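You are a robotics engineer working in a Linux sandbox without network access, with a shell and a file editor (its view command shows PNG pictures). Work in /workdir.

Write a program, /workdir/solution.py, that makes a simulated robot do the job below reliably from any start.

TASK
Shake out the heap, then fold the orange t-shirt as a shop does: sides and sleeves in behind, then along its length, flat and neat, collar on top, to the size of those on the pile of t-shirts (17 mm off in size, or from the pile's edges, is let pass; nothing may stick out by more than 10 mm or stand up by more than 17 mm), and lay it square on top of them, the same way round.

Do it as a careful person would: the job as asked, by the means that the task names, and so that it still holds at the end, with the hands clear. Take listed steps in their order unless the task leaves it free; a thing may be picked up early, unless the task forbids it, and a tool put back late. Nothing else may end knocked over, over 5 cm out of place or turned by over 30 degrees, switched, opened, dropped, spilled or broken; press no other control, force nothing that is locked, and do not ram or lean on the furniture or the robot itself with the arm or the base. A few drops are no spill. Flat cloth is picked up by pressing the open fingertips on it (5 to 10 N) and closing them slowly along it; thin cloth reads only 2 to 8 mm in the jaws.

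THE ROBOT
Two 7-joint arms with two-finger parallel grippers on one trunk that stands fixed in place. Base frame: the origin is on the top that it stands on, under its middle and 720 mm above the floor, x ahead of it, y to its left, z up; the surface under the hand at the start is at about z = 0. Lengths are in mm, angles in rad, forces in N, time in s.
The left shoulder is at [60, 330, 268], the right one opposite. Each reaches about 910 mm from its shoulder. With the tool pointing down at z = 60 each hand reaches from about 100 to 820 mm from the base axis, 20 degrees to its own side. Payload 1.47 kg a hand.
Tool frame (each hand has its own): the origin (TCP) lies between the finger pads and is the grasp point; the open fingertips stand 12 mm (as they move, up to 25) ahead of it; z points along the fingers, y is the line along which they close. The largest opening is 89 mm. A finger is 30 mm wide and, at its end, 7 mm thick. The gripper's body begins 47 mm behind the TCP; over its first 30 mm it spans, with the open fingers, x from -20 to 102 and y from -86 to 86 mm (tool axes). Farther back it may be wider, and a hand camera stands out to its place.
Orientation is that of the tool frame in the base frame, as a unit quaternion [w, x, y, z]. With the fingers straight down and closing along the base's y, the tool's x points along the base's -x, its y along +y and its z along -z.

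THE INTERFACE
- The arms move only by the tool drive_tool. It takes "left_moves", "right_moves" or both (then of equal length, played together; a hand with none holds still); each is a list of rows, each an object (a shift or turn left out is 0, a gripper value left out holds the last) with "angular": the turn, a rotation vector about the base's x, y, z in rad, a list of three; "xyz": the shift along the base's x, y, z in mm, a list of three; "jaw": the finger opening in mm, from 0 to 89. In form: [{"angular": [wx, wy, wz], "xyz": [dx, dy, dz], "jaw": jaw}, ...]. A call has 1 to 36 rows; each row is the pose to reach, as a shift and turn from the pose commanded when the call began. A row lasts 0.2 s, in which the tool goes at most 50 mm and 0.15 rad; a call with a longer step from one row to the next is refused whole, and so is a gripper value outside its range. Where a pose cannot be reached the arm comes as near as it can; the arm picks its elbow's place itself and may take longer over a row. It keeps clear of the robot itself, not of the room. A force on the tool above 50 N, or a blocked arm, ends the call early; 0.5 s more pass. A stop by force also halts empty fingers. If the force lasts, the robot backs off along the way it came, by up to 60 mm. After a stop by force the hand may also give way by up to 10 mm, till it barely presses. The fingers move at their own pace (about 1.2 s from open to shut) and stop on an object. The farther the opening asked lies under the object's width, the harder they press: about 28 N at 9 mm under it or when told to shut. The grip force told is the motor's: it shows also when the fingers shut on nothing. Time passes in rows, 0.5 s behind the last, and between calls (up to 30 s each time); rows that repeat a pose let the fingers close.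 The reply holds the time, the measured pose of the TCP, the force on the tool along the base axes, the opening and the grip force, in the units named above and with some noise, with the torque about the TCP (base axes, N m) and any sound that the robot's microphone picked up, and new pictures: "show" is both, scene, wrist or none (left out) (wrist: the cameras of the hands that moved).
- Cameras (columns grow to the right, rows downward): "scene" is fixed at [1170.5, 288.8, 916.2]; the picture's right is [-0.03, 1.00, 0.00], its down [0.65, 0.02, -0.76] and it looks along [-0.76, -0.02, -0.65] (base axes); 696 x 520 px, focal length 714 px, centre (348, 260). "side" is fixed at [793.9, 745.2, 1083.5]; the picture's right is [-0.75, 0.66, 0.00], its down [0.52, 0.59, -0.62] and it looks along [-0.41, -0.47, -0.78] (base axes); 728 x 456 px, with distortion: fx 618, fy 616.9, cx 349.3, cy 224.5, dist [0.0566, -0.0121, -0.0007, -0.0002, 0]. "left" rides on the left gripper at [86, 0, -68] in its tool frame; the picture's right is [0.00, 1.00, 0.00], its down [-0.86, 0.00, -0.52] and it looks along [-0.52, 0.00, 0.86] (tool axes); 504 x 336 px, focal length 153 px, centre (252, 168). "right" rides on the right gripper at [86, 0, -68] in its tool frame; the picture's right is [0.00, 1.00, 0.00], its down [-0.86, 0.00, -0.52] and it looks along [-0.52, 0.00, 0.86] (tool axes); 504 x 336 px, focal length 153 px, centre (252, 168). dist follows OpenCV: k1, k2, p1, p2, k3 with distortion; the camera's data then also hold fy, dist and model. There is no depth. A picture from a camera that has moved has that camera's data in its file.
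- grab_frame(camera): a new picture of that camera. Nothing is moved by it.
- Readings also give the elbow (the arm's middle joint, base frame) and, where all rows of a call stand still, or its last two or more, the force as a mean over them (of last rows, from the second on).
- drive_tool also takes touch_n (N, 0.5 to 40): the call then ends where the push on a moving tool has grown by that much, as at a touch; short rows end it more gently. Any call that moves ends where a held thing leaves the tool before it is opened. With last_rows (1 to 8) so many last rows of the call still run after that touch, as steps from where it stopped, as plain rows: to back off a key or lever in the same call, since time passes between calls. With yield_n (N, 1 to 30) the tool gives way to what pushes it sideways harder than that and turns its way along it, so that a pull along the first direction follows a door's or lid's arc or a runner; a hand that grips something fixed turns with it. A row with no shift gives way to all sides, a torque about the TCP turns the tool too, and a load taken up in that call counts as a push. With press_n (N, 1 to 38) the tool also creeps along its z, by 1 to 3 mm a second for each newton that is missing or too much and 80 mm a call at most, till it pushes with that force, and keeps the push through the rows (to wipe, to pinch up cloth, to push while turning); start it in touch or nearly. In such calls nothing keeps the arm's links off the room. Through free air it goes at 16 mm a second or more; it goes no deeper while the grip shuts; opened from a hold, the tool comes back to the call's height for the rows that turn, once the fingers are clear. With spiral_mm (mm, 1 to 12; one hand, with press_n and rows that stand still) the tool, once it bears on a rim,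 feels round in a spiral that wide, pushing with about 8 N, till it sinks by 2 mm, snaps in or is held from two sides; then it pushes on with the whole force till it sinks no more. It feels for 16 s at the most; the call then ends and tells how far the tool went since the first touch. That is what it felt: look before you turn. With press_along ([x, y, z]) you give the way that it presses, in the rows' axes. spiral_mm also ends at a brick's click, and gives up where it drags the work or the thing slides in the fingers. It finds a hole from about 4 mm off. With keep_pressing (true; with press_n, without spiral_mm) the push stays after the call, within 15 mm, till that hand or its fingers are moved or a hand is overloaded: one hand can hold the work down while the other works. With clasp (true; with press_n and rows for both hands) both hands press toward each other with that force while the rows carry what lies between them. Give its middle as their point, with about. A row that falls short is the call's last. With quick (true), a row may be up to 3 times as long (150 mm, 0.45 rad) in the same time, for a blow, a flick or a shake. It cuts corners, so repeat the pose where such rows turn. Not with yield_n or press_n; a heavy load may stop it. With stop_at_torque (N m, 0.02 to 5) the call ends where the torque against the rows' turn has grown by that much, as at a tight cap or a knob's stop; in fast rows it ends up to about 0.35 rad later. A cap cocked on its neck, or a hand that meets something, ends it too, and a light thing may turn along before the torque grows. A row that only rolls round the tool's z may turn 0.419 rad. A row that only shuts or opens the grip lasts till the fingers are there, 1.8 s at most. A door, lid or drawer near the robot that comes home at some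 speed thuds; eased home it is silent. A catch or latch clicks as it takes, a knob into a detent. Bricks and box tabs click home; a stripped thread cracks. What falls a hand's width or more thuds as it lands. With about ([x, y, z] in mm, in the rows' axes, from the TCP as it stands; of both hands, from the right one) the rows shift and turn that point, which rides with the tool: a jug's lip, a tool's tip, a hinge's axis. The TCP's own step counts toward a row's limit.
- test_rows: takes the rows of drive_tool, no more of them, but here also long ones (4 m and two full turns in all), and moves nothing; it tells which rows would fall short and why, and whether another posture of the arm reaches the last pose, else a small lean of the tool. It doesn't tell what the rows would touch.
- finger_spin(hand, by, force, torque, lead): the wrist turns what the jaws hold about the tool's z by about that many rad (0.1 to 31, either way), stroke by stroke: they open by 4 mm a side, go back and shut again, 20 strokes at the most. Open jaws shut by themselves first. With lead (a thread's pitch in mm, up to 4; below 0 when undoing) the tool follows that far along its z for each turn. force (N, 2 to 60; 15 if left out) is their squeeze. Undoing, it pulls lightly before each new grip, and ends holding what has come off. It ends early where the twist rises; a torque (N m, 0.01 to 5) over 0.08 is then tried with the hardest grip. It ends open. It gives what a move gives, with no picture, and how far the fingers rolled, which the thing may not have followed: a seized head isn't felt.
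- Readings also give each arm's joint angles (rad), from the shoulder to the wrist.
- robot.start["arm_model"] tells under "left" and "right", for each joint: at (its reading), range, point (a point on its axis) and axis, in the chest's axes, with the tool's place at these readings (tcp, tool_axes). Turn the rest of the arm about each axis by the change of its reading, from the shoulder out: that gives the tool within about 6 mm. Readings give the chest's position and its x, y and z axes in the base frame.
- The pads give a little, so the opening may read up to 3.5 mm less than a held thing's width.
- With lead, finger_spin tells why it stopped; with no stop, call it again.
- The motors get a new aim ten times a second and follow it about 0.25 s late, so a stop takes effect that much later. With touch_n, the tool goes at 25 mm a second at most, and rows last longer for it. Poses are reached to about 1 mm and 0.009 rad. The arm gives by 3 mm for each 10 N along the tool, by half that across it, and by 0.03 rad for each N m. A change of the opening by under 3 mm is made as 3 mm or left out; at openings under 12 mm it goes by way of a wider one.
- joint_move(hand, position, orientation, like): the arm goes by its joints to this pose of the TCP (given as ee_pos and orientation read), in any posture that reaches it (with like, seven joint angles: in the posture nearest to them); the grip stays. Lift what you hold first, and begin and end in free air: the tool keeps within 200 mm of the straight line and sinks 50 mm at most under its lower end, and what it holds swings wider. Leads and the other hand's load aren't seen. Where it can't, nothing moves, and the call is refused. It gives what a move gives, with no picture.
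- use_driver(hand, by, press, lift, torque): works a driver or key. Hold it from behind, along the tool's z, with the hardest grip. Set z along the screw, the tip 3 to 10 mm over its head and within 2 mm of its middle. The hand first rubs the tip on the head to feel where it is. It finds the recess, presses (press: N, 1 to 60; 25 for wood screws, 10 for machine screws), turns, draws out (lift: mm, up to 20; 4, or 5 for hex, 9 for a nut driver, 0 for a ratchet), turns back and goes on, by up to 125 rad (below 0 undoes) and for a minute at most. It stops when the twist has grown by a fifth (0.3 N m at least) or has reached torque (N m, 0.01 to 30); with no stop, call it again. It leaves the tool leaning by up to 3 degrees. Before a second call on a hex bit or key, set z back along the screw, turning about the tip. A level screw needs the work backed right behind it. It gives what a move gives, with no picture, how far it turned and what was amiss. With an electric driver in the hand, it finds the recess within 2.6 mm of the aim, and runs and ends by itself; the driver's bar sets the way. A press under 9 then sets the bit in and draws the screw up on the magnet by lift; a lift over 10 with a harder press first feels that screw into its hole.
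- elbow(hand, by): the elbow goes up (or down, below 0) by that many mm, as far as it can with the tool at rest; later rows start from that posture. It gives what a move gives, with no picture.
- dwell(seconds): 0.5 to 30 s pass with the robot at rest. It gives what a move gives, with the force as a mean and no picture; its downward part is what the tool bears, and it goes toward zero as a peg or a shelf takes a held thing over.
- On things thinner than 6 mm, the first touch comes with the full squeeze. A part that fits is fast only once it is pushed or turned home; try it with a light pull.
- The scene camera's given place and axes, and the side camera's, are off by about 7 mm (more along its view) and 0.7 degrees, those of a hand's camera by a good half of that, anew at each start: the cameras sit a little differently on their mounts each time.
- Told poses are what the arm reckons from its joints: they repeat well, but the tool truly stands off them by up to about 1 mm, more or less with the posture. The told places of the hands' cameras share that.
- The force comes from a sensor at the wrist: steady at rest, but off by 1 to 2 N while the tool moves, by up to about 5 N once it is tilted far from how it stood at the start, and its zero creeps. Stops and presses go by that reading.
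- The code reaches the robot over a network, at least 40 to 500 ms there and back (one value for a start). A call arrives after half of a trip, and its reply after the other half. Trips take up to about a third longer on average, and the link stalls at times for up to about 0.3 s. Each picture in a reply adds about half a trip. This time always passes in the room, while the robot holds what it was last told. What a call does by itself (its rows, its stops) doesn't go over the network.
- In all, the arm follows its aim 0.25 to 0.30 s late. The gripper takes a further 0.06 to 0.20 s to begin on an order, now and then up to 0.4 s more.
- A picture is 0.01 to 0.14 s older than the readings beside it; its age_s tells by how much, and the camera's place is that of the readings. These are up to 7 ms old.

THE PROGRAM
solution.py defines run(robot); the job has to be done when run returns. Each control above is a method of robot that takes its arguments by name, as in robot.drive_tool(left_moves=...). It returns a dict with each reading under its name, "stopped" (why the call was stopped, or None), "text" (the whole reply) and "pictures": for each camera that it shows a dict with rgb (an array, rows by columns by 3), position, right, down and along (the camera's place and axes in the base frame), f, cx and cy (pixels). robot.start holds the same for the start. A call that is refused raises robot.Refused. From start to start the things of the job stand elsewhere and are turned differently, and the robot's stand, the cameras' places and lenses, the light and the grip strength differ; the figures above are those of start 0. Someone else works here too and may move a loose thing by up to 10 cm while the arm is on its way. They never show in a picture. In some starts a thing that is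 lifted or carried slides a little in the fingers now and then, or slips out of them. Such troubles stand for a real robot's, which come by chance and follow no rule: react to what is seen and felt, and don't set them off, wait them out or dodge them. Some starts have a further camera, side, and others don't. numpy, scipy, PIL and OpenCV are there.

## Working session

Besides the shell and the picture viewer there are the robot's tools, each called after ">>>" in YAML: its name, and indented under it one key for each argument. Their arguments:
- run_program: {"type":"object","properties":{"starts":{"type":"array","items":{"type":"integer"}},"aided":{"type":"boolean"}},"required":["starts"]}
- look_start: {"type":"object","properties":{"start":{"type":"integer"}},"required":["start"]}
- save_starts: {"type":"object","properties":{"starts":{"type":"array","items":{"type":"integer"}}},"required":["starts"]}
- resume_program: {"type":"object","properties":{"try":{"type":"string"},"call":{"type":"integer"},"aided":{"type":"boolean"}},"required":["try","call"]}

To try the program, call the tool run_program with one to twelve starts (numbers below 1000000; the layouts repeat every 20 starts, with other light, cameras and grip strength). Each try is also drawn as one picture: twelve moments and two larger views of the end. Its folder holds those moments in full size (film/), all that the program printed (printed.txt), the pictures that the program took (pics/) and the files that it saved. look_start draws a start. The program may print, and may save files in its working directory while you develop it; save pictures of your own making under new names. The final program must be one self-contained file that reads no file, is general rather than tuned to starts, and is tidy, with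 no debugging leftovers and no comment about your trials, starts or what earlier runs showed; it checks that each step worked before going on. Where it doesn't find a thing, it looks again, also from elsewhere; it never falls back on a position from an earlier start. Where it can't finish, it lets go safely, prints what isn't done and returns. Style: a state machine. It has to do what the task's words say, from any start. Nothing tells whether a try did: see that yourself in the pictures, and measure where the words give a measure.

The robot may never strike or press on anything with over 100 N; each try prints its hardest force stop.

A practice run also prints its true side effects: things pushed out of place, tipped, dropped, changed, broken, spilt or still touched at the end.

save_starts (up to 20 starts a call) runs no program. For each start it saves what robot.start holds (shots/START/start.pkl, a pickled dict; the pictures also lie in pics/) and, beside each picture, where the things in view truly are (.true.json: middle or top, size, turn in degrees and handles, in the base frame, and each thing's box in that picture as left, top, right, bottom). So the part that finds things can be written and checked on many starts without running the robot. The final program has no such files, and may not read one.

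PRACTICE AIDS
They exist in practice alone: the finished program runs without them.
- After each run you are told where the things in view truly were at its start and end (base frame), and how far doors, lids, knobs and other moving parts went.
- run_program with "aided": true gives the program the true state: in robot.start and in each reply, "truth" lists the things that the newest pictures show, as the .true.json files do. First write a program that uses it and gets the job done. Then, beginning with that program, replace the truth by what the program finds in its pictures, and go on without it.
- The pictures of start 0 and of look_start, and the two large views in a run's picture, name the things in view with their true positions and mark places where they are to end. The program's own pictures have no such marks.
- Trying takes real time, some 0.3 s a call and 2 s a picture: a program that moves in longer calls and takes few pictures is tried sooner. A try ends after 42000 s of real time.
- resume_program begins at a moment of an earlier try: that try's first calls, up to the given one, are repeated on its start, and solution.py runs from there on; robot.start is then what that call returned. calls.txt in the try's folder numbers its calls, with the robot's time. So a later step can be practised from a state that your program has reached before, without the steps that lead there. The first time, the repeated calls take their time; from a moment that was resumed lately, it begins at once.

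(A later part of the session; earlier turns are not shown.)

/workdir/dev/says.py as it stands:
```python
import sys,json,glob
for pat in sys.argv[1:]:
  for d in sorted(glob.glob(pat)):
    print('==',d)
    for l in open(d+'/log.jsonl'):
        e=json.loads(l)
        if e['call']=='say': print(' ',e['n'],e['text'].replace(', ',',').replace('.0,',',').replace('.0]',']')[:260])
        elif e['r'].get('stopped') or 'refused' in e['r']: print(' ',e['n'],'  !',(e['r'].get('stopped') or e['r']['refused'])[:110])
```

```bash
cd /workdir; cat src/d_see.py src/f_shape.py
```

```text
# ---------------------------------------------------------------- seeing

FLOOR_Z = -720.0
PILE_TOP = 42.0
ORANGE = 0.41            # redness half way between the table's and the shirt's


class Camera:
    """The place and lens with which a picture was taken."""

    def __init__(self, picture):
        self.told = {name: value for name, value in picture.items() if name != "rgb"}
        self.remount(np.zeros(6))

    def remount(self, error):
        """Corrects the camera's told place by a shift and a turn in its own axes."""
        axes = np.array([self.told[name] for name in ("right", "down", "along")], float)
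        self.position = np.array(self.told["position"], float) + error[:3] @ axes
        self.axes = Rotation.from_rotvec(error[3:]).as_matrix() @ axes

    def project(self, points):
        p = self.told
        local = (np.asarray(points, np.float32) - self.position.astype(np.float32)) @ self.axes.T.astype(np.float32)
        flat = local[..., :2] / np.maximum(local[..., 2:], 1.0)
        seen = local[..., 2] > 1.0
        if p.get("dist") is not None:
            k1, k2, p1, p2, k3 = p["dist"]
            x, y, r2 = flat[..., 0], flat[..., 1], np.minimum((flat ** 2).sum(-1), 4)
            flat = flat * (1 + r2 * (k1 + r2 * (k2 + r2 * k3)))[..., None] + np.stack(
                [2 * p1 * x * y + p2 * (r2 + 2 * x * x), p1 * (r2 + 2 * y * y) + 2 * p2 * x * y], -1)
            seen &= r2 < 1.5
        pixels = flat * np.float32([p["f"], p.get("fy") or p["f"]]) + np.float32([p["cx"] - 0.5, p["cy"] - 0.5])
        return np.where(seen[..., None], np.clip(pixels, -10, 5000), -10).astype(np.float32)

    def on_table(self, pixels):
        """Where the rays of a hand camera's pixels meet the table's plane."""
        p = self.told
        rays = at_height((pixels - [p["cx"] - 0.5, p["cy"] - 0.5]) / p["f"], 1.0) @ self.axes
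        return self.position[:2] - rays[:, :2] * self.position[2] / rays[:, 2:]


class View(Camera):
    """A picture, sorted by colour against the table's green."""

    def __init__(self, picture):
        super().__init__(picture)
        rgb = cv2.GaussianBlur(np.asarray(picture["rgb"], np.float32), (0, 0), 0.6) + 4
        red, blue = np.log(rgb[..., 0] / rgb[..., 1]), np.log(rgb[..., 2] / rgb[..., 1])
        green = (red < -0.12) & (blue < 0) & (blue > -0.5) & (rgb[..., 1] > 50)
        cast = (np.median(red[green]), np.median(blue[green])) if green.sum() > 1500 else (-0.26, -0.23)
        red, blue, lit = red - cast[0], blue - cast[1], rgb.max(-1) > 42
        self.greenness = rgb[..., 1] - rgb[..., 0]
        self.brightness = rgb.mean(-1)
        self.redness = np.where(lit, red + 0.5 * blue, 0.2).astype(np.float32)
        self.table = lit & (red < 0.13) & (np.abs(blue) < 0.2) & (red + blue < 0.24)
        self.yellow = lit & (red > 0.15) & (blue < -0.3) & (self.redness < 0.3)
        self.pale = (rgb.max(-1) > 90) & (red > 0.12) & (blue < -0.04) & (self.redness < 0.36)
        self.grey = lit & (red > 0.14) & (blue > 0.06) & (self.redness < ORANGE)

    def sample(self, image, pixels, outside=0.0):
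        return cv2.remap(np.asarray(image, np.float32), pixels, None, cv2.INTER_LINEAR, borderValue=outside)


class Chart:
    """A square grid on a level plane, on which pictures are laid as seen from straight above."""

    def __init__(self, centre, reach, step):
        self.corner, self.step = np.asarray(centre, float) - reach, step
        ticks = np.arange(0, 2 * reach, step, dtype=np.float32)
        self.points = np.stack(np.meshgrid(ticks, ticks), -1) + self.corner.astype(np.float32)

    def read(self, image, points, outside=0):
        cells = np.round((np.asarray(points)[..., :2] - self.corner) / self.step).astype(int)
        inside = ((cells >= 0) & (cells < len(image))).all(-1)
        cells = np.clip(cells, 0, len(image) - 1)
        return np.where(inside, image[cells[..., 1], cells[..., 0]], outside)

    def disc(self, mm):
        return cv2.getStructuringElement(cv2.MORPH_ELLIPSE, (2 * int(mm / self.step) + 1,) * 2)

    def opened(self, mask, mm):
        return cv2.morphologyEx(mask.astype(np.uint8), cv2.MORPH_OPEN, self.disc(mm)) > 0

    def closed(self, mask, mm):
        return cv2.morphologyEx(mask.astype(np.uint8), cv2.MORPH_CLOSE, self.disc(mm)) > 0

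    def blob(self, mask):
        """The largest patch of a mask with its holes filled, and its outline; None if there is none."""
        contours, _ = cv2.findContours(mask.astype(np.uint8), cv2.RETR_EXTERNAL, cv2.CHAIN_APPROX_NONE)
        contour = max(contours, key=cv2.contourArea, default=None)
        if contour is None or cv2.contourArea(contour) * self.step ** 2 < 2000:
            return None
        filled = cv2.drawContours(np.zeros(mask.shape, np.uint8), [contour], -1, 1, -1) > 0
        return Patch(self, filled, contour[:, 0] * self.step + self.corner)


@dataclass
class Patch:
    """A thing's shape from above."""
    chart: Chart
    mask: np.ndarray
    outline: np.ndarray
    print_mask: np.ndarray = None

    @property
    def area(self):
        return self.mask.sum() * self.chart.step ** 2

    @property
    def centre(self):
        return self.chart.points[self.mask].mean(0).astype(float)

    @property
    def print_area(self):
        return self.print_mask.sum() * self.chart.step ** 2

    def covers(self, points):
        return self.chart.read(self.mask, points) > 0

    def extent(self, frame, stations, axis, sign):
        """How far the shape reaches along one of a frame's axes, at stations on the other; NaN where it is absent."""
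        ticks = np.arange(-600, 600, 1.0)
        local = np.stack(np.broadcast_arrays(ticks * sign, np.asarray(stations, float)[:, None]), -1)
        inside = self.covers(frame.world(local[..., ::-1] if axis else local))
        return np.where(inside.any(1), sign * (ticks[-1 - inside[:, ::-1].argmax(1)] + 0.5), np.nan)


def fit_line(stations, values):
    """Offset and slope of a line through most of the values."""
    stations, values = np.asarray(stations, float)[np.isfinite(values)], values[np.isfinite(values)]
    if len(values) < 3:
        raise Setback("an edge of the shirt is not to be seen")
    i, j = np.triu_indices(len(values), max(1, len(values) // 4))
    slope = np.median((values[j] - values[i]) / (stations[j] - stations[i]))
    return np.median(values - slope * stations), slope


def square_up(patch, angle):
    """The rectangle of a folded shirt, from its two long edges and its ends."""
    frame = Frame(patch.centre, angle)
    for _ in range(2):
        ahead = frame.local(patch.outline)[:, 0]
        stations = np.linspace(ahead.min() + 25, ahead.max() - 45, 20)
        (left, left_slope), (right, right_slope) = (fit_line(stations, patch.extent(frame, stations, 1, s)) for s in (1, -1))
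        frame = Frame(frame.world([0, (left + right) / 2]), frame.angle + np.arctan((left_slope + right_slope) / 2))
    across = np.linspace(-0.4, 0.4, 33) * (left - right)
    front = np.nanpercentile(patch.extent(frame, across, 0, 1), 92)
    back = np.nanmedian(patch.extent(frame, across, 0, -1))
    return Box(frame.world([(front + back) / 2, 0]), frame.angle, np.array([front - back, left - right]))


def collar_sign(patch, box):
    """Above 0 if the neck and the sloping shoulders are at the box's front end, below 0 if at its back."""
    across = np.linspace(-0.44, 0.44, 23) * box.size[1]
    ends = [sign * patch.extent(box, across, 0, sign) for sign in (1, -1)]
    neck, middle, shoulder = (np.abs(np.abs(across) / box.size[1] - share) < 0.05 for share in (0.27, 0.0, 0.44))
    front, back = (2 * np.nanmean(end[neck]) - np.nanmean(end[middle]) - np.nanmean(end[shoulder]) for end in ends)
    return front - back


def find_pile(view, near):
    """The pile as a box that points where its collars point."""
    chart = Chart(near, 260, 1.0)
    pixels = view.project(at_height(chart.points, PILE_TOP - 8))
    top = chart.blob(chart.opened(view.sample(view.yellow, pixels) > 0.5, 4))
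    if top is None or not 20000 < top.area < 70000:
        return None
    _, (a, b), degrees = cv2.minAreaRect(top.outline.astype(np.float32))
    angle = np.radians(degrees) + (np.pi / 2 if b > a else 0)
    box = square_up(top, angle)
    box = square_up(top, box.angle + (np.pi if collar_sign(top, box) < 0 else 0))
    box.top = PILE_TOP
    return box if top.area > 0.86 * box.size.prod() and 1.08 < box.size[0] / box.size[1] < 1.4 else None


def find_shirt(views, table, pile, near, reach=480, z=3.0, step=1.5):
    """The orange shirt on the table, from the first view; the others fill in what it can't see
    and cut off what stands up and so hides the table behind it."""
    chart = Chart(near, reach, step)
    shape = chart.points.shape[:2]
    cloth, pale, known, bare = (np.zeros(shape, bool) for _ in range(4))
    for view in views:
        pixels = view.project(at_height(chart.points, z))
        own_cloth, own_pale = view.sample(view.redness, pixels) > ORANGE, view.sample(view.pale, pixels) > 0.5
        own_bare = view.sample(view.table, pixels) > 0.5
        cloth |= own_cloth & ~known
        pale |= own_pale & ~known
        known |= chart.closed(own_cloth | own_pale | own_bare, 5)
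        bare |= cv2.erode(own_bare.astype(np.uint8), chart.disc(5 + z / 2)) > 0
    cloth &= (table.distance(chart.points) < -3) & ~bare
    pale = chart.opened(pale & chart.closed(cloth, 30) & (pile.distance(chart.points) > 25), 3)
    patch = chart.blob(chart.opened(cloth | chart.closed(cloth | pale, 3) & (cv2.dilate(pale.astype(np.uint8), chart.disc(6)) > 0), 3))
    if patch is not None:
        patch.print_mask = pale & patch.mask
    return patch


class Room:
    """The table's outline, the furniture beside it, and the hand cameras' true places on their mounts."""

    def __init__(self, views):
        self.mounts = {hand: np.zeros(6) for hand in HANDS}
        self.edge_points = []
        self.table = self._rough_table([view for _, view in views])
        for reach in (45, 20):
            self.edge_points = []
            for hand, view in views:
                self._measure_edges(hand, view, reach)
            self._adjust()
            for hand, view in views:
                view.remount(self.mounts[hand])
        self.chart = Chart([200, 0], 1100, 10.0)
        self.furniture = ndimage.distance_transform_edt(~self._find_furniture([view for _, view in views]), 10.0) - 5

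    def furniture_distance(self, points):
        cells = np.moveaxis((points[..., :2] - self.chart.corner) / self.chart.step, -1, 0)
        return ndimage.map_coordinates(self.furniture, cells[::-1], order=1, mode="nearest")

    def add(self, hand, view):
        view.remount(self.mounts[hand])
        self._measure_edges(hand, view, 14)
        self._adjust()
        view.remount(self.mounts[hand])

    @staticmethod
    def _rough_table(views):
        chart = Chart([0, 0], 1300, 6.0)
        green, other = (np.zeros(chart.points.shape[:2]) for _ in range(2))
        for view in views:
            pixels = view.project(at_height(chart.points, 0))
            green += view.sample(view.table, pixels)
            other += view.sample(view.redness > ORANGE, pixels)
        top = chart.blob(chart.opened((green > 0.5) & (green > other), 20))
        if top is None:
            raise Setback("the table is not to be seen")
        edge = top.outline[chart.read(cv2.dilate(other, chart.disc(20)), top.outline) > 0.5]

        def rectangle(angle):
            local = Frame(np.zeros(2), angle).local(top.outline)
            low, high = np.percentile(local, [2, 98], 0)
            return Box(Frame(np.zeros(2), angle).world((low + high) / 2), angle, high - low)

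        return max(map(rectangle, np.radians(np.arange(0, 90, 0.5))),
                   key=lambda box: np.exp(-(box.distance(edge) / 15) ** 2).sum())

    def _sides(self, spacing):
        """For each side of the table: its number, points along it, and the way out."""
        corners = self.table.corners()
        for side, (a, b) in enumerate(zip(corners, np.roll(corners, -1, 0))):
            yield side, np.linspace(a, b, int(length(b - a) / spacing) + 1), left_of(unit(b - a))

    def _measure_edges(self, hand, view, reach):
        across = np.arange(-reach - 12, reach + 13.0)
        for side, points, outward in self._sides(20):
            points = points[2:-2][length(points[2:-2] - view.position[:2]) < 1.4 * view.position[2]]
            if len(points) == 0:
                continue
            pixels = view.project(at_height(points[:, None] + across[:, None] * outward, 0))
            profile = view.sample(view.greenness, pixels, np.nan)
            inner, outer = profile[:, :7].mean(1), profile[:, -7:].mean(1)
            clean = ((view.sample(view.table, pixels)[:, :7].min(1) > 0.9) & np.isfinite(profile).all(1)
                     & (view.sample(view.redness, pixels)[:, -7:].min(1) > ORANGE))
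            share = np.clip((profile - outer[:, None]) / np.maximum(inner - outer, 1)[:, None], 0.2, 0.8)
            crossing = across[0] - 0.5 + ((share - 0.2) / 0.6).sum(1)
            if clean.sum() < 8:
                continue
            stations = length(points - points[0])
            offset, slope = fit_line(stations[clean], crossing[clean])
            straight = clean & (np.abs(crossing - offset - slope * stations) < 1.5)
            if straight.sum() >= max(8, 0.6 * clean.sum()) and abs(slope) < 0.04:
                ends = np.flatnonzero(straight)[[0, -1]]
                found = points[ends] + (offset + slope * stations[ends, None]) * outward
                self.edge_points.append((hand, Camera(view.told), side, view.project(at_height(found, 0)).astype(float)))

    def _adjust(self):
        """Fits the table's sides and both mounts so that all pictures agree on the table's edges."""
        outward = self.table.angle + np.array([0, -0.5, 1, 0.5]) * np.pi
        offsets = direction(outward) @ self.table.origin + self.table.size[[0, 1, 0, 1]] / 2
        spread = np.tile([3.0] * 3 + [0.006] * 3, 2)

        def misses(x):
            found = []
            for hand, camera, side, pixels in self.edge_points:
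                camera.remount((x[5:] * spread).reshape(2, 6)[HANDS.index(hand)])
                normal = direction(outward[side] + x[4] / 500)
                found.append((camera.on_table(pixels) @ normal - offsets[side] - x[side]) / 1.2)
            found = np.concatenate(found + [[]])
            return np.concatenate([x[5:], x[:5] / 100, found / (1 + found ** 2 / 4) ** 0.25])

        guess = np.concatenate([np.zeros(5), np.concatenate([self.mounts[hand] for hand in HANDS]) / spread])
        x = least_squares(misses, guess, max_nfev=12).x
        misses(x)
        self.mounts = dict(zip(HANDS, (x[5:] * spread).reshape(2, 6)))
        reach, angle = offsets + x[:4], self.table.angle + x[4] / 500
        middle = Frame(np.zeros(2), angle).world([(reach[0] - reach[2]) / 2, (reach[3] - reach[1]) / 2])
        self.table = Box(middle, angle, np.array([reach[0] + reach[2], reach[1] + reach[3]]))

    def _find_furniture(self, views):
        """Everything beyond those stretches of the table's edge beside which no picture shows the floor,
        and a hand's width more, since furniture overhangs its feet."""
        blocked = np.zeros(self.chart.points.shape[:2], bool)
        away = np.arange(20, 400, 20.0)
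        for _, points, outward in self._sides(10):
            free = np.zeros(len(points), bool)
            floor = at_height(points[:, None] + away[:, None] * outward, FLOOR_Z)
            for view in views:
                pixels = view.project(floor)
                passing = view.position + (floor - view.position) * view.position[2] / (view.position[2] - FLOOR_Z)
                redness = view.sample(view.redness, pixels, np.nan)
                visible = (self.table.distance(passing) > 12) & np.isfinite(redness)
                free |= (visible.sum(1) >= 4) & (((redness > ORANGE) & visible).sum(1) > 0.75 * visible.sum(1))
            free = ndimage.minimum_filter(ndimage.median_filter(free, 9, mode="nearest"), 21, mode="nearest")
            offset = self.chart.points - points[0]
            place = np.round(offset @ unit(points[-1] - points[0]) / length(points[1] - points[0])).astype(int)
            blocked |= (offset @ outward > 0) & ~free[np.clip(place, 0, len(free) - 1)] & (place >= 0) & (place < len(free))
        return blocked


# ---------------------------------------------------------------- the shirt's shape

BODY_WIDTH, BODY_LENGTH = 318.0, 440.0
FOLDED_WIDTH = 183.0
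SLEEVE_TIP = np.array([322.0, 238.0])
SIDES = (1, -1)          # to the left and to the right of a frame


def sharp_corners(patch, arm=30.0, step=3.0):
    """The points at which the outline turns outward sharply."""
    ring = ndimage.gaussian_filter1d(patch.outline.astype(float), 1.5, axis=0, mode="wrap")
    along = np.concatenate([[0], np.cumsum(length(np.diff(ring, axis=0)))])
    ring = np.stack([np.interp(np.arange(0, along[-1], step), along, part) for part in ring.T], 1)
    count = int(arm / step)
    turn = wrap(heading(np.roll(ring, -count, 0) - ring) - heading(ring - np.roll(ring, count, 0)))
    turn *= np.sign(turn.sum())
    return ring[(turn == ndimage.maximum_filter1d(turn, 2 * count + 1, mode="wrap")) & (turn > 0.6)]


def way_in(patch, tip):
    """The heading from a tip into the cloth."""
    near = patch.chart.points[patch.mask]
    return heading(near[length(near - tip) < 45].mean(0) - tip)


def tip_pairs(patch):
    """Pairs of tips that lie far apart, the farthest first."""
    hull = cv2.convexHull(patch.outline.astype(np.float32))[:, 0].astype(float)
    pairs = []
    for a, b in sorted(itertools.combinations(hull, 2), key=lambda pair: -length(pair[0] - pair[1])):
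        if all(min(length(a - c) + length(b - d), length(a - d) + length(b - c)) > 90 for c, d in pairs):
            pairs.append((a, b))
    return np.array(pairs[:4])


def grid(aheads, lefts):
    return np.stack(np.meshgrid(aheads, lefts), -1).reshape(-1, 2)


def find_hems(patch):
    """Straight edges as long as the hem with square corners: (likeness, frame that points into the cloth)."""
    found = []
    for a, b in itertools.permutations(sharp_corners(patch), 2):
        half = length(b - a) / 2
        if not 0.8 < 2 * half / BODY_WIDTH < 1.1:
            continue
        frame = Frame((a + b) / 2, heading(left_of(b - a)))
        across, along = np.linspace(12 - half, half - 12, 24), np.arange(10, 150, 10.0)
        filled, before = (patch.covers(frame.world(grid(ahead, across))).mean() for ahead in (along + 4, [-16.0]))
        beside = [patch.covers(frame.world(grid(along, [side * (half + 18)]))).mean() for side in SIDES]
        crooked = np.percentile(np.abs(np.nan_to_num(patch.extent(frame, across, 0, -1), nan=50)), 85) / 80
        likeness = filled - before - crooked - 0.3 * min(beside) - 0.15 * max(beside) - abs(2 * half / BODY_WIDTH - 0.98)
        if likeness > 0.55:
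            found.append((likeness, frame))
    return sorted(found, key=lambda hem: -hem[0])


def hem_grips(patch, frame, inset=20.0):
    """Points on the hem, a finger's width from its left and right ends."""
    ends = [np.nanmedian(patch.extent(frame, [14, 22, 30], 1, side)) - side * inset for side in SIDES]
    return frame.world(end_points(patch, frame, ends, -1))


@dataclass
class Body(Frame):
    """The shirt lying lengthwise; the origin is the middle of the hem and ahead is toward the collar."""
    width: float = BODY_WIDTH
    reach: float = BODY_LENGTH


def with_ends(patch, frame, width):
    """The body along this frame's axis, from the hem to the points of the neck."""
    back = np.nanmedian(patch.extent(frame, np.linspace(-75, 75, 15), 0, -1))
    front = np.nanpercentile(patch.extent(frame, np.linspace(-65, 65, 27), 0, 1), 90)
    if not np.isfinite(front - back):
        raise Setback("the shirt does not lie where it was laid")
    return Body(frame.world([back, 0]), frame.angle, width, front - back)


def fit_body(patch, frame):
    """The open shirt; its axis runs from the middle of the hem to where the neck is symmetric about it."""
    stations = np.arange(-190, 191, 1.0)
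    middles, halves = np.arange(155, 226)[:, None], np.arange(10, 120)
    body = with_ends(patch, frame, BODY_WIDTH)
    for _ in range(2):
        left, right = (np.median(np.nan_to_num(patch.extent(body, [25, 35, 45], 1, side))) for side in SIDES)
        hem = Frame(body.world([0, (left + right) / 2]), body.angle)
        top = np.nan_to_num(patch.extent(hem, stations, 0, 1))
        tilt = 2 * halves * stations[middles] / BODY_LENGTH
        skew = np.minimum(np.abs(top[middles + halves] - top[middles - halves] + tilt), 12).mean(1)
        body = with_ends(patch, Frame(hem.origin, hem.angle + np.arctan(stations[middles[np.argmin(skew), 0]] / BODY_LENGTH)), left - right)
    return body


def fit_strip(patch, frame, sides=SIDES):
    """The shirt with these sides folded in; its axis runs half the folded width from their edges."""
    stations, width = np.linspace(30, 380, 26), FOLDED_WIDTH
    for _ in range(2):
        offsets, slopes = np.transpose([fit_line(stations, patch.extent(frame, stations, 1, side)) for side in sides])
        if len(sides) == 2:
            width = offsets[0] - offsets[1] + (slopes[0] - slopes[1]) * stations.mean()
        frame = Frame(frame.world([0, np.mean(offsets - np.array(sides) * width / 2)]), frame.angle + np.arctan(slopes.mean()))
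    return with_ends(patch, frame, width)


def end_points(patch, frame, lefts, sign):
    """The points of the outline at the frame's front (1) or back (-1) end at these distances to its left."""
    points = np.array([[np.median(patch.extent(frame, left + np.array([-8, 0, 8]), 0, sign)), left] for left in lefts])
    if not np.isfinite(points).all():
        raise Setback("the edge to be taken is not to be seen")
    return points


def sleeve_end(patch, body, side):
    """The outermost stretch of the sleeve that is as wide as a finger, in the body's frame."""
    stations = np.arange(0.55 * body.reach, body.reach + 40, 3.0)
    out = ndimage.median_filter(np.nan_to_num(side * patch.extent(body, stations, 1, side)), 9, mode="nearest")
    station = stations[out > out.max() - 5].mean()
    return np.array([station, side * np.interp(station, stations, out)])


def body_lies_open(body):
    return abs(body.width / BODY_WIDTH - 1) < 0.12 and abs(body.reach / BODY_LENGTH - 1) < 0.06


def sleeves_lie_open(patch, body):
    return all(side * sleeve_end(patch, body, side)[1] > SLEEVE_TIP[1] - 10 for side in SIDES)


def has_moved(patch, view):
    """Whether the view shows bare table where the shirt was seen to lie."""
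    inner = cv2.erode(patch.mask.astype(np.uint8), patch.chart.disc(9)) > 0
    bare = view.sample(view.table, view.project(at_height(patch.chart.points, 3.0))) > 0.5
    return (patch.chart.opened(bare & inner, 2).sum() * patch.chart.step ** 2) > 1200
```

```bash
cd /workdir; cat dev/x3.py dev/xlib.py dev/trace.py dev/logwrap.py dev/whyhook.py dev/head.py
```

```text
RUNS=[62,67,82,87,102,107,49,51,48,33,25,55]
LIMIT=7000
I=RUNS.index(start_no()) if start_no() in RUNS else start_no()%12
SHOW={'on':False}
_drive=Hands.drive
def _d(s,rows,**o):
    if SHOW['on'] and not o.get('press_n'): o['show']='wrist'
    return _drive(s,rows,**o)
Hands.drive=_d
_look=Job.look_at_shirt
def look(self,*a,**k):
    p=_look(self,*a,**k); return p
def scan(job,tag,F):
    job.hands.robot.say('SCAN',tag); job.eyes.sidestep(job.eyes.looking); return report(job,tag,F,truth_of(job,(job.eyes.looking,'scene')))
_moved=has_moved
_take=Handling.take
def take(self,plan,patch):
    tr=self.hands.travel
    def travel(g): tr(g); self.hands.robot.say('TEST',self.hands.falls_short(self.keys))
    self.hands.travel=travel
    try: _take(self,plan,patch)
    finally: del self.hands.travel
    for h in self.keys: self.hands.robot.grab_frame(camera=h)
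    self.hands.robot.say('JAWS',[self.hands.width(h) for h in self.keys])
Handling.take=take
# (back, z, pace, yaw); pace>50 is quick
LAYS={'base':[(242,260,48,0),(0,0,32,0)],
 'swing':[(242,260,48,.7),(120,130,32,.7),(50,52,32,.6),(0,0,24,0)],
 'shake':[(242,285,48,0),(242,205,140,0),(242,285,140,0),(242,205,140,0),(242,265,140,0),(242,260,2,0),(0,0,32,0)],
 'fling':[(270,280,48,0),(10,60,140,0),(10,60,140,0),(0,0,16,0)],
 'taut':[(200,250,48,0),(70,160,32,0),(0,0,24,0)],
 'slack':[(270,255,48,0),(170,135,32,0),(0,0,32,0)]}
def lay_keys(K,T,steps):
    out={}
    for h in HANDS:
        k=K[h]; o=unit(k[5,:2]-K[other_hand(h)][5,:2]); rows=[]
        for f,z,pace,yaw in steps:
            r=k[4]+(k[5]-k[4])*np.clip(1-z/260,0,1); r[:2]=k[5,:2]-T*f-o*yaw*14; r[2]=z
            rows.append(turned(r,-yaw*np.sign(left_of(o)@T)))
        out[h]=np.array(rows)
    return out
def lay_ok(job,keys):
    c=np.maximum(steps_between(np.array(list(keys.values())),40.,.2),1); B={}; m=[]
    for h,k in keys.items():
        arm=job.planner.arms[h]; P,R=tool_poses(arm,subdivide(k,c)); q=job.hands.joints(h)[None]; Q=[]
        for p,r in zip(P,R): q,miss=arm.step(q,p[None],r[None],6); Q.append(q[0]); m.append(30-10*miss[0])
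        g,B[h]=job.planner.clearance(h,np.array(Q)); m.append(g.min())
    return min(m+[job.planner.between_arms(B).min()])
def do_lay(job,name):
    steps=LAYS[name]; keys=lay_keys(job.cloth.keys,job.body.ahead,steps); m=lay_ok(job,keys)
    if m<-14 and name!='base': job.hands.robot.say('skip',name,round(m)); return None
    groups=[[0]]+[list(g) for _,g in itertools.groupby(range(1,len(steps)),key=lambda i:steps[i][2]>50)]
    for g in groups:
        st=job.hands.follow({h:keys[h][g] for h in HANDS},[steps[i][2] for i in g],**({'quick':True} if steps[g[0]][2]>50 else {}))
        if st: raise Setback('lay stopped '+st)
        if g==[0]:
            report(job,'   hang '+name,job.body)
            for h in HANDS: job.hands.robot.grab_frame(camera=h)
    return report(job,'lay '+name,job.body)
def open_sleeves(self):
    scan(self,'before lift',self.body)
    grip=[150,128,172,150,128,104,150,128,150,172,128,150][(I+self.lifts)%12]; self.lifts+=1
    jobs=[shoulder_tracks(self.body,end_points(self.patch,self.body,np.array(SIDES)*g,1)) for g in(grip,140,120)]
    plan,n=self.planner.best_plan(jobs,[0,25,30]); self.hands.robot.say('GRIP',(grip,140,120)[n])
    self.expected,self.laid=(self.body.world([220,0]),480),self.body
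    self.cloth.take(plan,self.patch)
    order=[['base','swing','shake'],['swing','fling','base'],['shake','swing','taut'],['base','slack','swing']][(I+self.lifts-1)%4]
    for name in order+['base']*0:
        L=do_lay(self,name)
        if L is not None and np.abs(L[2:4,1]).min()>215: break
    if self.hands.fingertips('left')[2]>15: do_lay(self,'base')
    self.cloth.release(); return 'inspect'
Job.open_sleeves=open_sleeves
EDGES=[(Pinch(36,8,24,2.5),Pinch(28,6,24,0,.45,6)),(Pinch(30,4,17,2.5),Pinch(26,-1,17,0,.45,6)),(Pinch(36,8,24,2.5),Pinch(28,6,24,0,.7,14)),(Pinch(30,4,17,2.5),Pinch(26,-1,17,0,.7,14))]
STRIPS=[(Pinch(42,10,28,1,.1),Pinch(30,8,28,0,.45,6)),(Pinch(34,4,19,1,.1),Pinch(28,0,19,0,.45,6)),(Pinch(42,10,28,1,.1),Pinch(30,8,28,0,.7,14)),(Pinch(34,4,19,1,.1),Pinch(28,0,19,0,.7,14))]
def release_shown(job):
    SHOW['on']=True; c=job.cloth
    try:
        held=c.holds(); c._go(lambda k:[k[-3],k[-3]],(3,FAST)); c._go(lambda k:[k[-2],raised(k[-2],30)],(12,15)); SHOW['on']=False; c._go(lambda k:[k[-1]],FAST); c.keys={}
        if not held: job.hands.robot.say('SLIPPED')
    finally: SHOW['on']=False
def do_fold(job,jobs):
    plan,n=job.planner.best_plan(jobs,25*np.arange(len(jobs))); job.hands.robot.say('JOB',n); tr=jobs[n]
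    job.cloth.take(plan,job.patch); SHOW['on']=True
    try: job.cloth.carry(4,6,min(STEADY,length(tr[-1][6,:2]-tr[-1][4,:2])/9))
    finally: SHOW['on']=False
    release_shown(job)
def fold_sides(self):
    say=self.hands.robot.say
    if self.folded:
        patch=self.look_at_shirt(self.body.world([220,0]),440,z=5.); self.body=fit_strip(patch,self.body,self.folded)
    b=self.body; scan(self,f'sides{len(self.folded)}',b)
    todo=[s for s in SIDES if s not in self.folded]
    if not todo: return 'fold_length'
    side=min(todo,key=lambda s:self.pile.distance(b.world([220,s*159]))); n=len(self.folded)
    stations=np.arange(30,120,4.); station=stations[np.argmax(self.eyes.room.table.distance(b.world(grid(stations,[side*159])))<-16)]
    e0=np.array([station,np.nanmedian(self.patch.extent(b,station+np.array([-8,0,8]),1,side))]); e1=sleeve_end(self.patch,b,side)
    v0,v1=(I+2*n)%4,(I+1+n)%4; say('SIDE',side,'variants',v0,v1,np.round([e0,e1]).tolist()); jobs=[]
    for vs in((v0,v1),(v0%2,v1%2)):
        trs=[]
        for e,v,base in zip((e0,e1),vs,(6,6+6*n)):
            tr=fold_track(*EDGES[v],b.world(e),b.world([e[0],side*FOLDED_WIDTH/2]),base)
            if self.pile.distance(b.world(e))<-18: tr[:5,2]+=PILE_TOP
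            trs.append(tr)
        jobs.append(trs)
    do_fold(self,jobs); self.folded.append(side); return 'fold_sides'
Job.fold_sides=fold_sides
def fold_length(self):
    g=globals(); v=(I+I//4)%4; strip=self.body; hems=strip.local(hem_grips(self.patch,strip,24)); batch=Frame(strip.origin[None],np.array([strip.angle]))
    drag=max(DRAGS,key=lambda d:self.places.length_scores(batch,strip.reach,d)[0]); self.hands.robot.say('HALF variant',v,'drag',drag); jobs=[]
    for w in(v,v%2): g['TAKE_STRIP'],g['DROP_STRIP']=STRIPS[w]; jobs.append(hem_over_tracks(strip,hems,strip.reach,drag))
    do_fold(self,jobs)
    self.body=Body(strip.world([strip.reach/2-drag,0]),strip.angle,strip.width,strip.reach/2); return 'stack'
Job.fold_length=fold_length
def stack(self):
    g=globals(); self.look_at_pile(self.pile.origin)
    patch=self.look_at_shirt(self.body.world([self.body.reach/2,0]),240,z=10.); packet=square_up(patch,self.body.angle); scan(self,'packet',packet)
    end,lean=(1,-1)[I%2],(.45,.9)[I//2%2]
    for end,lean in((end,lean),(end,.45),(-end,.45)):
        g['DROP_PACKET']=Pinch(40,0,30,0,lean,20); grips,inw=packet_grips(packet.size,end); grips=end_points(patch,packet,np.array(grips)[:,1],end)
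        plan=self.planner.best_plan(stack_jobs(packet,self.pile,list(grips),inw),orders=[HANDS])[0]
        if plan.margin>=TIGHTEST: break
    self.hands.robot.say('STACK end',end,'lean',lean); self.held=grips
    self.cloth.take(plan,patch); SHOW['on']=True
    try:
        for i in(4,5,6,7): self.cloth.carry(i,i,STEADY if i<7 else 22); self.hands.robot.grab_frame(camera='scene')
    finally: SHOW['on']=False
    release_shown(self); return 'check'
Job.stack=stack
def check(self):
    self.look_at_shirt(self.pile.origin,240,z=PILE_TOP+15); scan(self,'stacked',self.pile); self.hands.robot.grab_frame(camera='scene')
    for rnd,(share,opening) in enumerate(((.85,0),(-.85,60))):
        tr=[]
        for a,b in self.held:
            P=self.pile.world([a*share,b]); k=key(P,PILE_TOP+30,self.pile.angle+rnd*np.pi/2,opening=opening); tr.append(track(raised(k,90),k,k,k,k,k,k,raised(k,90)))
        plan=self.planner.best_plan([tr],tries=0)[0]
        if plan.margin>TIGHTEST and _time.time()-self.hands.robot._t<LIMIT+300:
            c=self.cloth; c.keys=plan.keys; self.hands.travel(plan.starts); self.hands.set_jaws(opening); c._go(lambda k:[k[1]],20)
            for _ in range(2): self.hands.drive({h:[{}]*4 for h in HANDS},press_n=10,press_along=[0.,0.,-1.])
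            self.hands.robot.say('PAT',[np.round(self.hands.fingertips(h)).tolist() for h in HANDS],[np.round(self.hands.force(h)[2]) for h in HANDS])
            c._go(lambda k:[k[0]],30); c.keys={}; self.look_at_shirt(self.pile.origin,240,z=PILE_TOP+15); scan(self,'patted',self.pile)
    return 'done'
Job.check=check
_spread=Job.spread
def spread(self):
    self.n_spread=getattr(self,'n_spread',0)+1
    if self.n_spread>2 and self.body is not None and self.patch.print_area<800: self.folded=[]; return 'fold_sides'
    return _spread(self)
Job.spread=spread
# ======== experiment helpers
def truth_of(job,cams=('scene','left','right')):
    for c in cams:
        r=job.hands.robot.grab_frame(camera=c)
        for t in r.get('truth') or []:
            if t['name'].startswith('orange'): return t
def report(job,tag,F,t=None):
    t=t or truth_of(job)
    if t is None: job.hands.robot.say('TRUE',tag,'none'); return None
    P=np.array(t['own_corners']+[t['neck']],float); L=np.column_stack([F.local(P),P[:,2]])
    L=np.vstack([L[:2][np.argsort(-L[:2,1])],L[2:4][np.argsort(-L[2:4,1])],L[4:]])
    job.hands.robot.say('TRUE',tag,np.round(L).astype(int).tolist(),'top',t['top_z'],'open',t['lies_open']); return L
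def true_body(t):
    P=np.array(t['own_corners'],float)[:,:2]; o=P[:2].mean(0); n=np.array(t['neck'],float)[:2]
    return Body(o,heading(n-o),length(P[0]-P[1]),length(n-o)+20)
def true_tips(t,F):
    L=F.local(np.array(t['own_corners'],float)[2:]); return dict(zip(SIDES,L[np.argsort(-L[:,1])]))

# ======== development only
import sys as _sys
def _trace(robot):
    say=robot.say
    r1=lambda v:np.round(v,1).tolist() if not isinstance(v,str) else v
    def wrap_state(name):
        f=getattr(Job,name)
        def g(self):
            say('STATE',name,'t',self.hands.reading.get('t'),'real',round(_time.time()-robot._t))
            if _time.time()-robot._t>LIMIT and name not in('check',): say('out of time'); return 'done'
            try: return f(self)
            except Setback as e: say('SETBACK',name,e); raise
        setattr(Job,name,g)
    for n in STATES: wrap_state(n)
    take=Handling.take
    def take2(self,plan,patch,*a,**k):
        say('PLAN',why(self.hands.planner,plan),'from',[np.round(t[3,:2]).tolist() for t in plan.keys.values()],'to',[np.round(t[-4,:2]).tolist() for t in plan.keys.values()],'lean/pitch',[np.round(t[[3,-4],4:6],2).ravel().tolist() for t in plan.keys.values()])
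        return take(self,plan,patch,*a,**k)
    Handling.take=take2
    look=Job.look_at_shirt
    def look2(self,*a,**k):
        p=look(self,*a,**k); np.savez_compressed(f'patch{robot._n:03d}.npz',outline=p.outline,z=k.get('z',3.))
        say('LOOK area',round(p.area),'print',round(p.print_area)); return p
    Job.look_at_shirt=look2
    for name in('fit_body','fit_strip','square_up'):
        def mk(name,f):
            def g(*a,**k):
                b=f(*a,**k); say(name,{n:r1(np.degrees(v) if n=='angle' else v) for n,v in vars(b).items()}); return b
            return g
        globals()[name]=mk(name,globals()[name])
STATES=['survey','inspect','shake_out','spread','open_sleeves','fold_sides','fold_length','stack','check']
LIMIT=4200
def variant(s): pass
def run(robot):
    robot=Logged(robot); variant(start_no()); _trace(robot)
    Job(robot).run()
import json as _json, time as _time, os as _os, re as _re
import numpy as _np
def start_no():
    m=_re.search(r'start(\d+)',_os.getcwd())
    return int(m.group(1)) if m else -1
class Logged:
    """development only: writes every call and reply to log.jsonl"""
    def __init__(s,robot):
        s._r=robot; s.start=robot.start; s.Refused=robot.Refused; s._f=open('log.jsonl','w'); s._t=_time.time(); s._n=0
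        s._w('start',{},robot.start)
    def _w(s,name,k,r):
        d={a:b for a,b in r.items() if a!='pictures'}
        d['pics']=list(r.get('pictures') or {})
        s._f.write(_json.dumps({'n':s._n,'call':name,'args':k,'real':round(_time.time()-s._t,1),'r':d},default=lambda o:o.tolist() if hasattr(o,'tolist') else str(o))+'\n'); s._f.flush()
    def say(s,*a):
        s._f.write(_json.dumps({'n':s._n,'call':'say','text':' '.join(str(x) for x in a)})+'\n'); s._f.flush()
    def __getattr__(s,name):
        f=getattr(s._r,name)
        def g(**k):
            try: r=f(**k)
            except s.Refused as e:
                s._w(name,k,{'refused':str(e)}); raise
            s._n+=1; s._w(name,k,r); return r
        return g

def why(P,plan):
    out=[]; B={h:P.arms[h].balls(q) for h,q in plan.starts.items()}; K=np.array(list(plan.keys.values())); c=np.maximum(steps_between(K,30.,.13),1)
    for h,k in plan.keys.items():
        m,_,b=P.rate(h,k[None],c); B[h]=b[0]; m=m[0]; at=np.interp(np.arange(len(m)),np.concatenate([[0],np.cumsum(c)]),np.arange(len(c)+1))
        for j,n in enumerate('joint self post table room pile miss'.split()):
            if m[:,j].min()<4: out.append(f'{h[0]}:{n} {m[:,j].min():.0f}@{at[m[:,j].argmin()]:.1f}')
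    v=P.between_arms(B)
    if v.min()<4: out.append(f'arms {v.min():.0f}@{at[v.argmin()]:.1f}')
    return f"{plan.margin:.0f}/{plan.cost:.0f} {''.join(h[0] for h in plan.keys)} "+' '.join(out)
import os as _o
for _k in('OMP_NUM_THREADS','OPENBLAS_NUM_THREADS'): _o.environ[_k]='1'
```

```bash
cd /workdir; ls runs | tr '\n' ' '; echo; ls runs/011_start67 runs/011_start67/film; python3 dev/says.py 'runs/011_start67' | cut -c1-220; grep -n "wiggle" dev/*.py | cut -c1-260
```

```text
002_start2 003_start2 003_start7 004_start2 005_start1 005_start10 005_start11 005_start12 005_start2 005_start22 005_start27 005_start5 005_start6 005_start7 005_start8 005_start9 006_start0 006_start1 006_start13 006_start14 006_start2 006_start3 006_start4 006_start7 007_start0 007_start1 007_start10 007_start11 007_start12 007_start13 007_start2 007_start4 007_start5 007_start6 007_start8 007_start9 008_start1 009_start9 010_start21 010_start22 010_start27 010_start28 010_start29 010_start30 010_start31 010_start35 010_start36 010_start39 010_start42 010_start47 011_start102 011_start107 011_start25 011_start33 011_start48 011_start49 011_start51 011_start55 011_start62 011_start67 011_start82 011_start87 
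runs/011_start67:
calls.txt
film
film.png
log.jsonl
patch024.npz
patch045.npz
patch066.npz
patch104.npz
patch111.npz
patch114.npz
patch136.npz
pics
printed.txt
solution.py

runs/011_start67/film:
00_0s.png
01_25s.png
02_42s.png
03_82s.png
04_99s.png
05_130s.png
06_168s.png
07_190s.png
08_203s.png
09_223s.png
10_277s.png
11_322s.png
== runs/011_start67
  0 STATE survey t 0.0 real 0
  20 square_up {'origin': [610.8,10.4],'angle': 111.3,'size': [215,176.4],'top': 0.0}
  20 square_up {'origin': [610.8,10.4],'angle': 111.3,'size': [215,176.4],'top': 0.0}
  20 STATE inspect t 36.1 real 169
  24 LOOK area 32054 print 0
  24 STATE shake_out t 42.1 real 202
  24 PLAN 3/5 lr l:room 3@2.0 from [[752,332],[600,205]] to [[500,157],[118,76]] lean/pitch [[0,0.5,0,0],[-0,0,0,0]]
  27 TEST None
  34 JAWS [4,4]
  36   ! stopped in row 14 (left hand): the force on the tool changed by as much as was asked; the commanded pose now l
  40 STATE inspect t 101.4 real 2878
  45 LOOK area 105347 print 1798
  45 STATE spread t 112.1 real 2914
  45 PLAN 7/-4 lr  from [[497,-61],[227,-135]] to [[474,135],[195,105]] lean/pitch [[0,-0,0.45,0],[0,-0,0.45,0]]
  48 TEST None
  55 JAWS [2.3,2.7]
  57   ! stopped in row 7 (left hand): the force on the tool changed by as much as was asked; the commanded pose now li
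  61 STATE inspect t 160.8 real 4090
  66 LOOK area 146032 print 0
  66 fit_body {'origin': [336.2,143.9],'angle': -82.9,'width': 322,'reach': 445.0}
  66 STATE open_sleeves t 170.2 real 4136
  66 SCAN before lift
  69 TRUE before lift [[17,151,16],[11,-157,17],[319,157,1],[352,-217,8],[435,0,2]] top 32.0 open 0.94
  69 GRIP 128
  69 PLAN 11/1 rl  from [[510,-218],[256,-251]] to [[511,-230],[258,-263]] lean/pitch [[0,-0,-0.45,-0],[0,-0,-0.45,-0]]
  72 TEST None
  79 JAWS [3.1,2.7]
  81 TRUE    hang swing [[17,150,16],[12,-156,17],[80,143,182],[71,-138,184],[203,3,238]] top 273.0 open 0.4
  85 TRUE lay swing [[22,150,17],[16,-154,19],[325,217,1],[320,-94,30],[426,1,2]] top 32.0 open 0.9
  87 TRUE    hang fling [[23,149,17],[16,-155,17],[85,191,199],[63,-154,200],[157,1,266]] top 293.0 open 0.34
  92 TRUE lay fling [[26,148,17],[23,-156,18],[355,230,8],[319,-93,25],[429,1,3]] top 26.0 open 0.9
  94 TRUE    hang base [[26,148,17],[22,-157,17],[111,190,180],[88,-142,183],[184,0,246]] top 274.0 open 0.38
  98 TRUE lay base [[26,148,17],[22,-156,18],[333,228,1],[324,-85,18],[426,1,2]] top 24.0 open 0.9
  99 STATE inspect t 213.6 real 5693
  104 LOOK area 140076 print 0
  104 fit_body {'origin': [332.4,130.2],'angle': -82.2,'width': 321,'reach': 437.4}
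  104 STATE open_sleeves t 219.0 real 5723
  104 SCAN before lift
  107 TRUE before lift [[16,150,17],[13,-154,18],[323,230,1],[316,-81,17],[425,7,2]] top 24.0 open 0.91
  107 SETBACK open_sleeves the edge to be taken is not to be seen
  107 STATE inspect t 223.2 real 5743
  111 LOOK area 140936 print 0
  111 STATE spread t 233.6 real 5797
  111 PLAN -9/-4 lr l:pile -9@3.1 from [[475,121],[194,86]] to [[475,135],[194,105]] lean/pitch [[0,0.21,0.4,0.04],[0,0,0.44,-0.04]]
  111 SETBACK spread the hands have no room to take the shirt there
  111 STATE inspect t 233.6 real 5807
  114 LOOK area 140980 print 0
  114 STATE spread t 246.6 real 5861
  114 STATE fold_sides t 246.6 real 5861
  114 SCAN sides0
  117 TRUE sides0 [[16,150,17],[13,-154,18],[323,230,1],[316,-81,17],[425,7,2]] top 24.0 open 0.91
  117 SIDE 1 variants 1 2 [[30,162],[319,234]]
  117 JOB 0
  117 PLAN 14/1 lr  from [[480,120],[584,-157]] to [[381,107],[354,-188]] lean/pitch [[0,0.2,-0.45,0],[0,0.06,0.7,0]]
  120 TEST None
  127 JAWS [2.3,3.1]
  131 STATE fold_sides t 280.6 real 6474
  136 LOOK area 108684 print 0
  136 fit_strip {'origin': [338.3,131.5],'angle': -82.2,'width': 183,'reach': 438.4}
  136 SCAN sides1
  139 TRUE sides1 [[20,33,8],[12,-159,17],[321,-32,16],[317,-87,17],[427,0,2]] top 25.0 open 0.72
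  139 SIDE -1 variants 3 3 [[30,-166],[289,-178]]
  139 JOB 0
  139 PLAN 16/1 lr  from [[194,82],[217,-177]] to [[303,96],[350,-159]] lean/pitch [[0,-0,0.7,0],[0,-0,0.7,0]]
  142 TEST None
  148 JAWS [2.7,2.1]
  152 STATE fold_sides t 316.5 real 7074
  152 out of time
dev/x2.py:17: 'wiggle':[(0,421,48),(110,310,32),(115,305,40,70),(135,285,40,-70),(155,270,40,50),(175,255,40,0),(436,0,32)],
```

```bash
cd /workdir; cat dev/strip.py dev/seq.py dev/says.py dev/calls.py; cat /tmp/w.py
```

```text
"""strip.py out.png size res first run... : overhead view at each LOOK"""
import sys,glob,json,os; sys.path.insert(0,'/workdir/dev')
import numpy as np,cv2
from geo import project
def picfiles(d):
    """call number -> picture files"""
    files=sorted(glob.glob(d+'/pics/*.png')); groups={}
    for f in files: groups.setdefault(os.path.basename(f)[:3],[]).append(f)
    E=[json.loads(l) for l in open(d+'/log.jsonl')]; calls=[e for e in E if e['call']!='say' and e['r'].get('pics')]
    return E,{e['n']:g for e,g in zip(calls,groups.values())}
def load(f):
    p=json.load(open(f[:-4]+'.json')); p['rgb']=cv2.imread(f); return p
def top(p,c,size,res,z=3,ang=0):
    t=(np.arange(int(size/res))+.5)*res-size/2; A,B=np.meshgrid(-t,-t,indexing='ij'); ca,sa=np.cos(ang),np.sin(ang)
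    uv,zz=project(p,np.stack([c[0]+A*ca-B*sa,c[1]+A*sa+B*ca,np.full(A.shape,z)],-1)); uv=(uv-.5).astype('f')
    return cv2.remap(p['rgb'],uv,None,cv2.INTER_CUBIC)
def looks(d):
    E,F=picfiles(d); out=[]; state=''
    for e in E:
        if e['call']=='say' and e['text'].startswith('STATE'): state=e['text'].split()[1]
        if e['call']=='say' and e['text'].startswith('LOOK'):
            z=np.load(f"{d}/patch{e['n']:03d}.npz"); out.append((e['n'],state,F[e['n']-1][0],z['outline'],float(z['z'])))
    return out
if __name__=='__main__':
    out,size,res,sel=sys.argv[1],float(sys.argv[2]),float(sys.argv[3]),eval('np.s_['+sys.argv[4]+']'); rows=[]
    for d in sys.argv[5:]:
        row=[]
        for n,state,f,o,z in looks(d)[sel]:
            c=(o.min(0)+o.max(0))/2; im=top(load(f),c,size,res,z)
            if os.environ.get('OUT'): cv2.polylines(im,[np.round(((c-o)[:,::-1]+size/2)/res).astype('i4')],True,(255,255,0),1)
            cv2.putText(im,f"{d.split('start')[-1]}:{n} {state}",(2,12),0,.45,(255,255,255),1); row.append(im)
        if row: rows.append(row)
    if os.environ.get('COLS'):
        k=int(os.environ['COLS']); a=sum(rows,[]); rows=[a[i:i+k] for i in range(0,len(a),k)]
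    w=max(map(len,rows)); cv2.imwrite(out,np.vstack([np.hstack(r+[r[0]*0]*(w-len(r))) for r in rows]))
"""seq.py out run first last cam [scale] [crop x0,y0,x1,y1] : the pictures of one camera between two calls"""
import sys,os; sys.path.insert(0,'/workdir/dev')
from strip import *
def seq(d,a,b,cams,crop=None,k=1.):
    E,F=picfiles(d); out=[]
    for cam in cams:
        for n,g in F.items():
            for f in g:
                if a<=n<=b and f.endswith(cam+'.png'):
                    im=cv2.imread(f)
                    if crop: im=im[crop[1]:crop[3],crop[0]:crop[2]]
                    im=cv2.resize(im,None,fx=k,fy=k,interpolation=cv2.INTER_CUBIC); cv2.putText(im,f"{d.split('start')[-1]}:{n} {cam}",(2,12),0,.45,(255,255,255),1); out.append(im)
    return out
def sheet(ims,cols,out):
    h=max(i.shape[0] for i in ims); w=max(i.shape[1] for i in ims)
    ims=[np.pad(i,((0,h-i.shape[0]),(0,w-i.shape[1]),(0,0))) for i in ims]; ims+=[ims[0]*0]*(-len(ims)%cols)
    cv2.imwrite(out,np.vstack([np.hstack(ims[i:i+cols]) for i in range(0,len(ims),cols)]))
import sys,json,glob
for pat in sys.argv[1:]:
  for d in sorted(glob.glob(pat)):
    print('==',d)
    for l in open(d+'/log.jsonl'):
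        e=json.loads(l)
        if e['call']=='say': print(' ',e['n'],e['text'].replace(', ',',').replace('.0,',',').replace('.0]',']')[:260])
        elif e['r'].get('stopped') or 'refused' in e['r']: print(' ',e['n'],'  !',(e['r'].get('stopped') or e['r']['refused'])[:110])
import sys,json,numpy as np
d,a,b=sys.argv[1],int(sys.argv[2]),int(sys.argv[3])
for l in open(d+'/log.jsonl'):
    e=json.loads(l)
    if not a<=e['n']<=b: continue
    if e['call']=='say': print('   ',e['text'][:200]); continue
    r=e['r']; k=e['args']; o={x:y for x,y in k.items() if 'moves' not in x and x not in('like','orientation','position','press_along')}
    n=max([len(v) for x,v in k.items() if 'moves' in x]+[0])
    if e['call']=='grab_frame' or 'refused' in r: continue
    f=lambda v:' '.join(f'{x:.0f}' for x in v)
    print(e['n'],e['call'][:5],n,''.join(x[0] for x in k if 'moves' in x),o or '','t',r['t'],'|',' | '.join(f"{f(r[h+'_ee_pos'])} F {f(r[h+'_wrist_force'])} w {r[h+'_width']}" for h in('left','right')),(r.get('stopped') or '')[:70])
exec(open('/tmp/u.py').read().split("PL={")[0])
import pickle
out={}
for s in map(int,sys.argv[2:]):
    P=setup(s); t=time.time(); pl=Places(P); places,cost=pl.for_folding(); i=np.argmin(cost); F=Frame(places.origin[i],places.angle[i]); t=time.time()-t
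    sp,sc=pl.for_shaking(); j=np.argmin(sc); S=Frame(sp.origin[j],sp.angle[j])
    out[s]=(F.origin,F.angle,S.origin,S.angle)
    print('==',s,np.round(F.origin),round(np.degrees(F.angle)),'cost',round(cost[i]),f'{t:.0f}s','shake',round(sc[j]),flush=True)
    def show(name,jobs,**k):
        p,n=P.best_plan(jobs,**k); print('  ',name,why(P,p),flush=True)
    for b in(128,155): show(f'sh{b}',[shoulder_tracks(F,[[464-.46*b,sd*b] for sd in SIDES])])
    for side in SIDES: show(f'side{side}',[flap_tracks(F,np.array([34,side*159.]),SLEEVE_TIP*[1,side],side*91.5)])
pickle.dump(out,open(sys.argv[1],'wb'))
```

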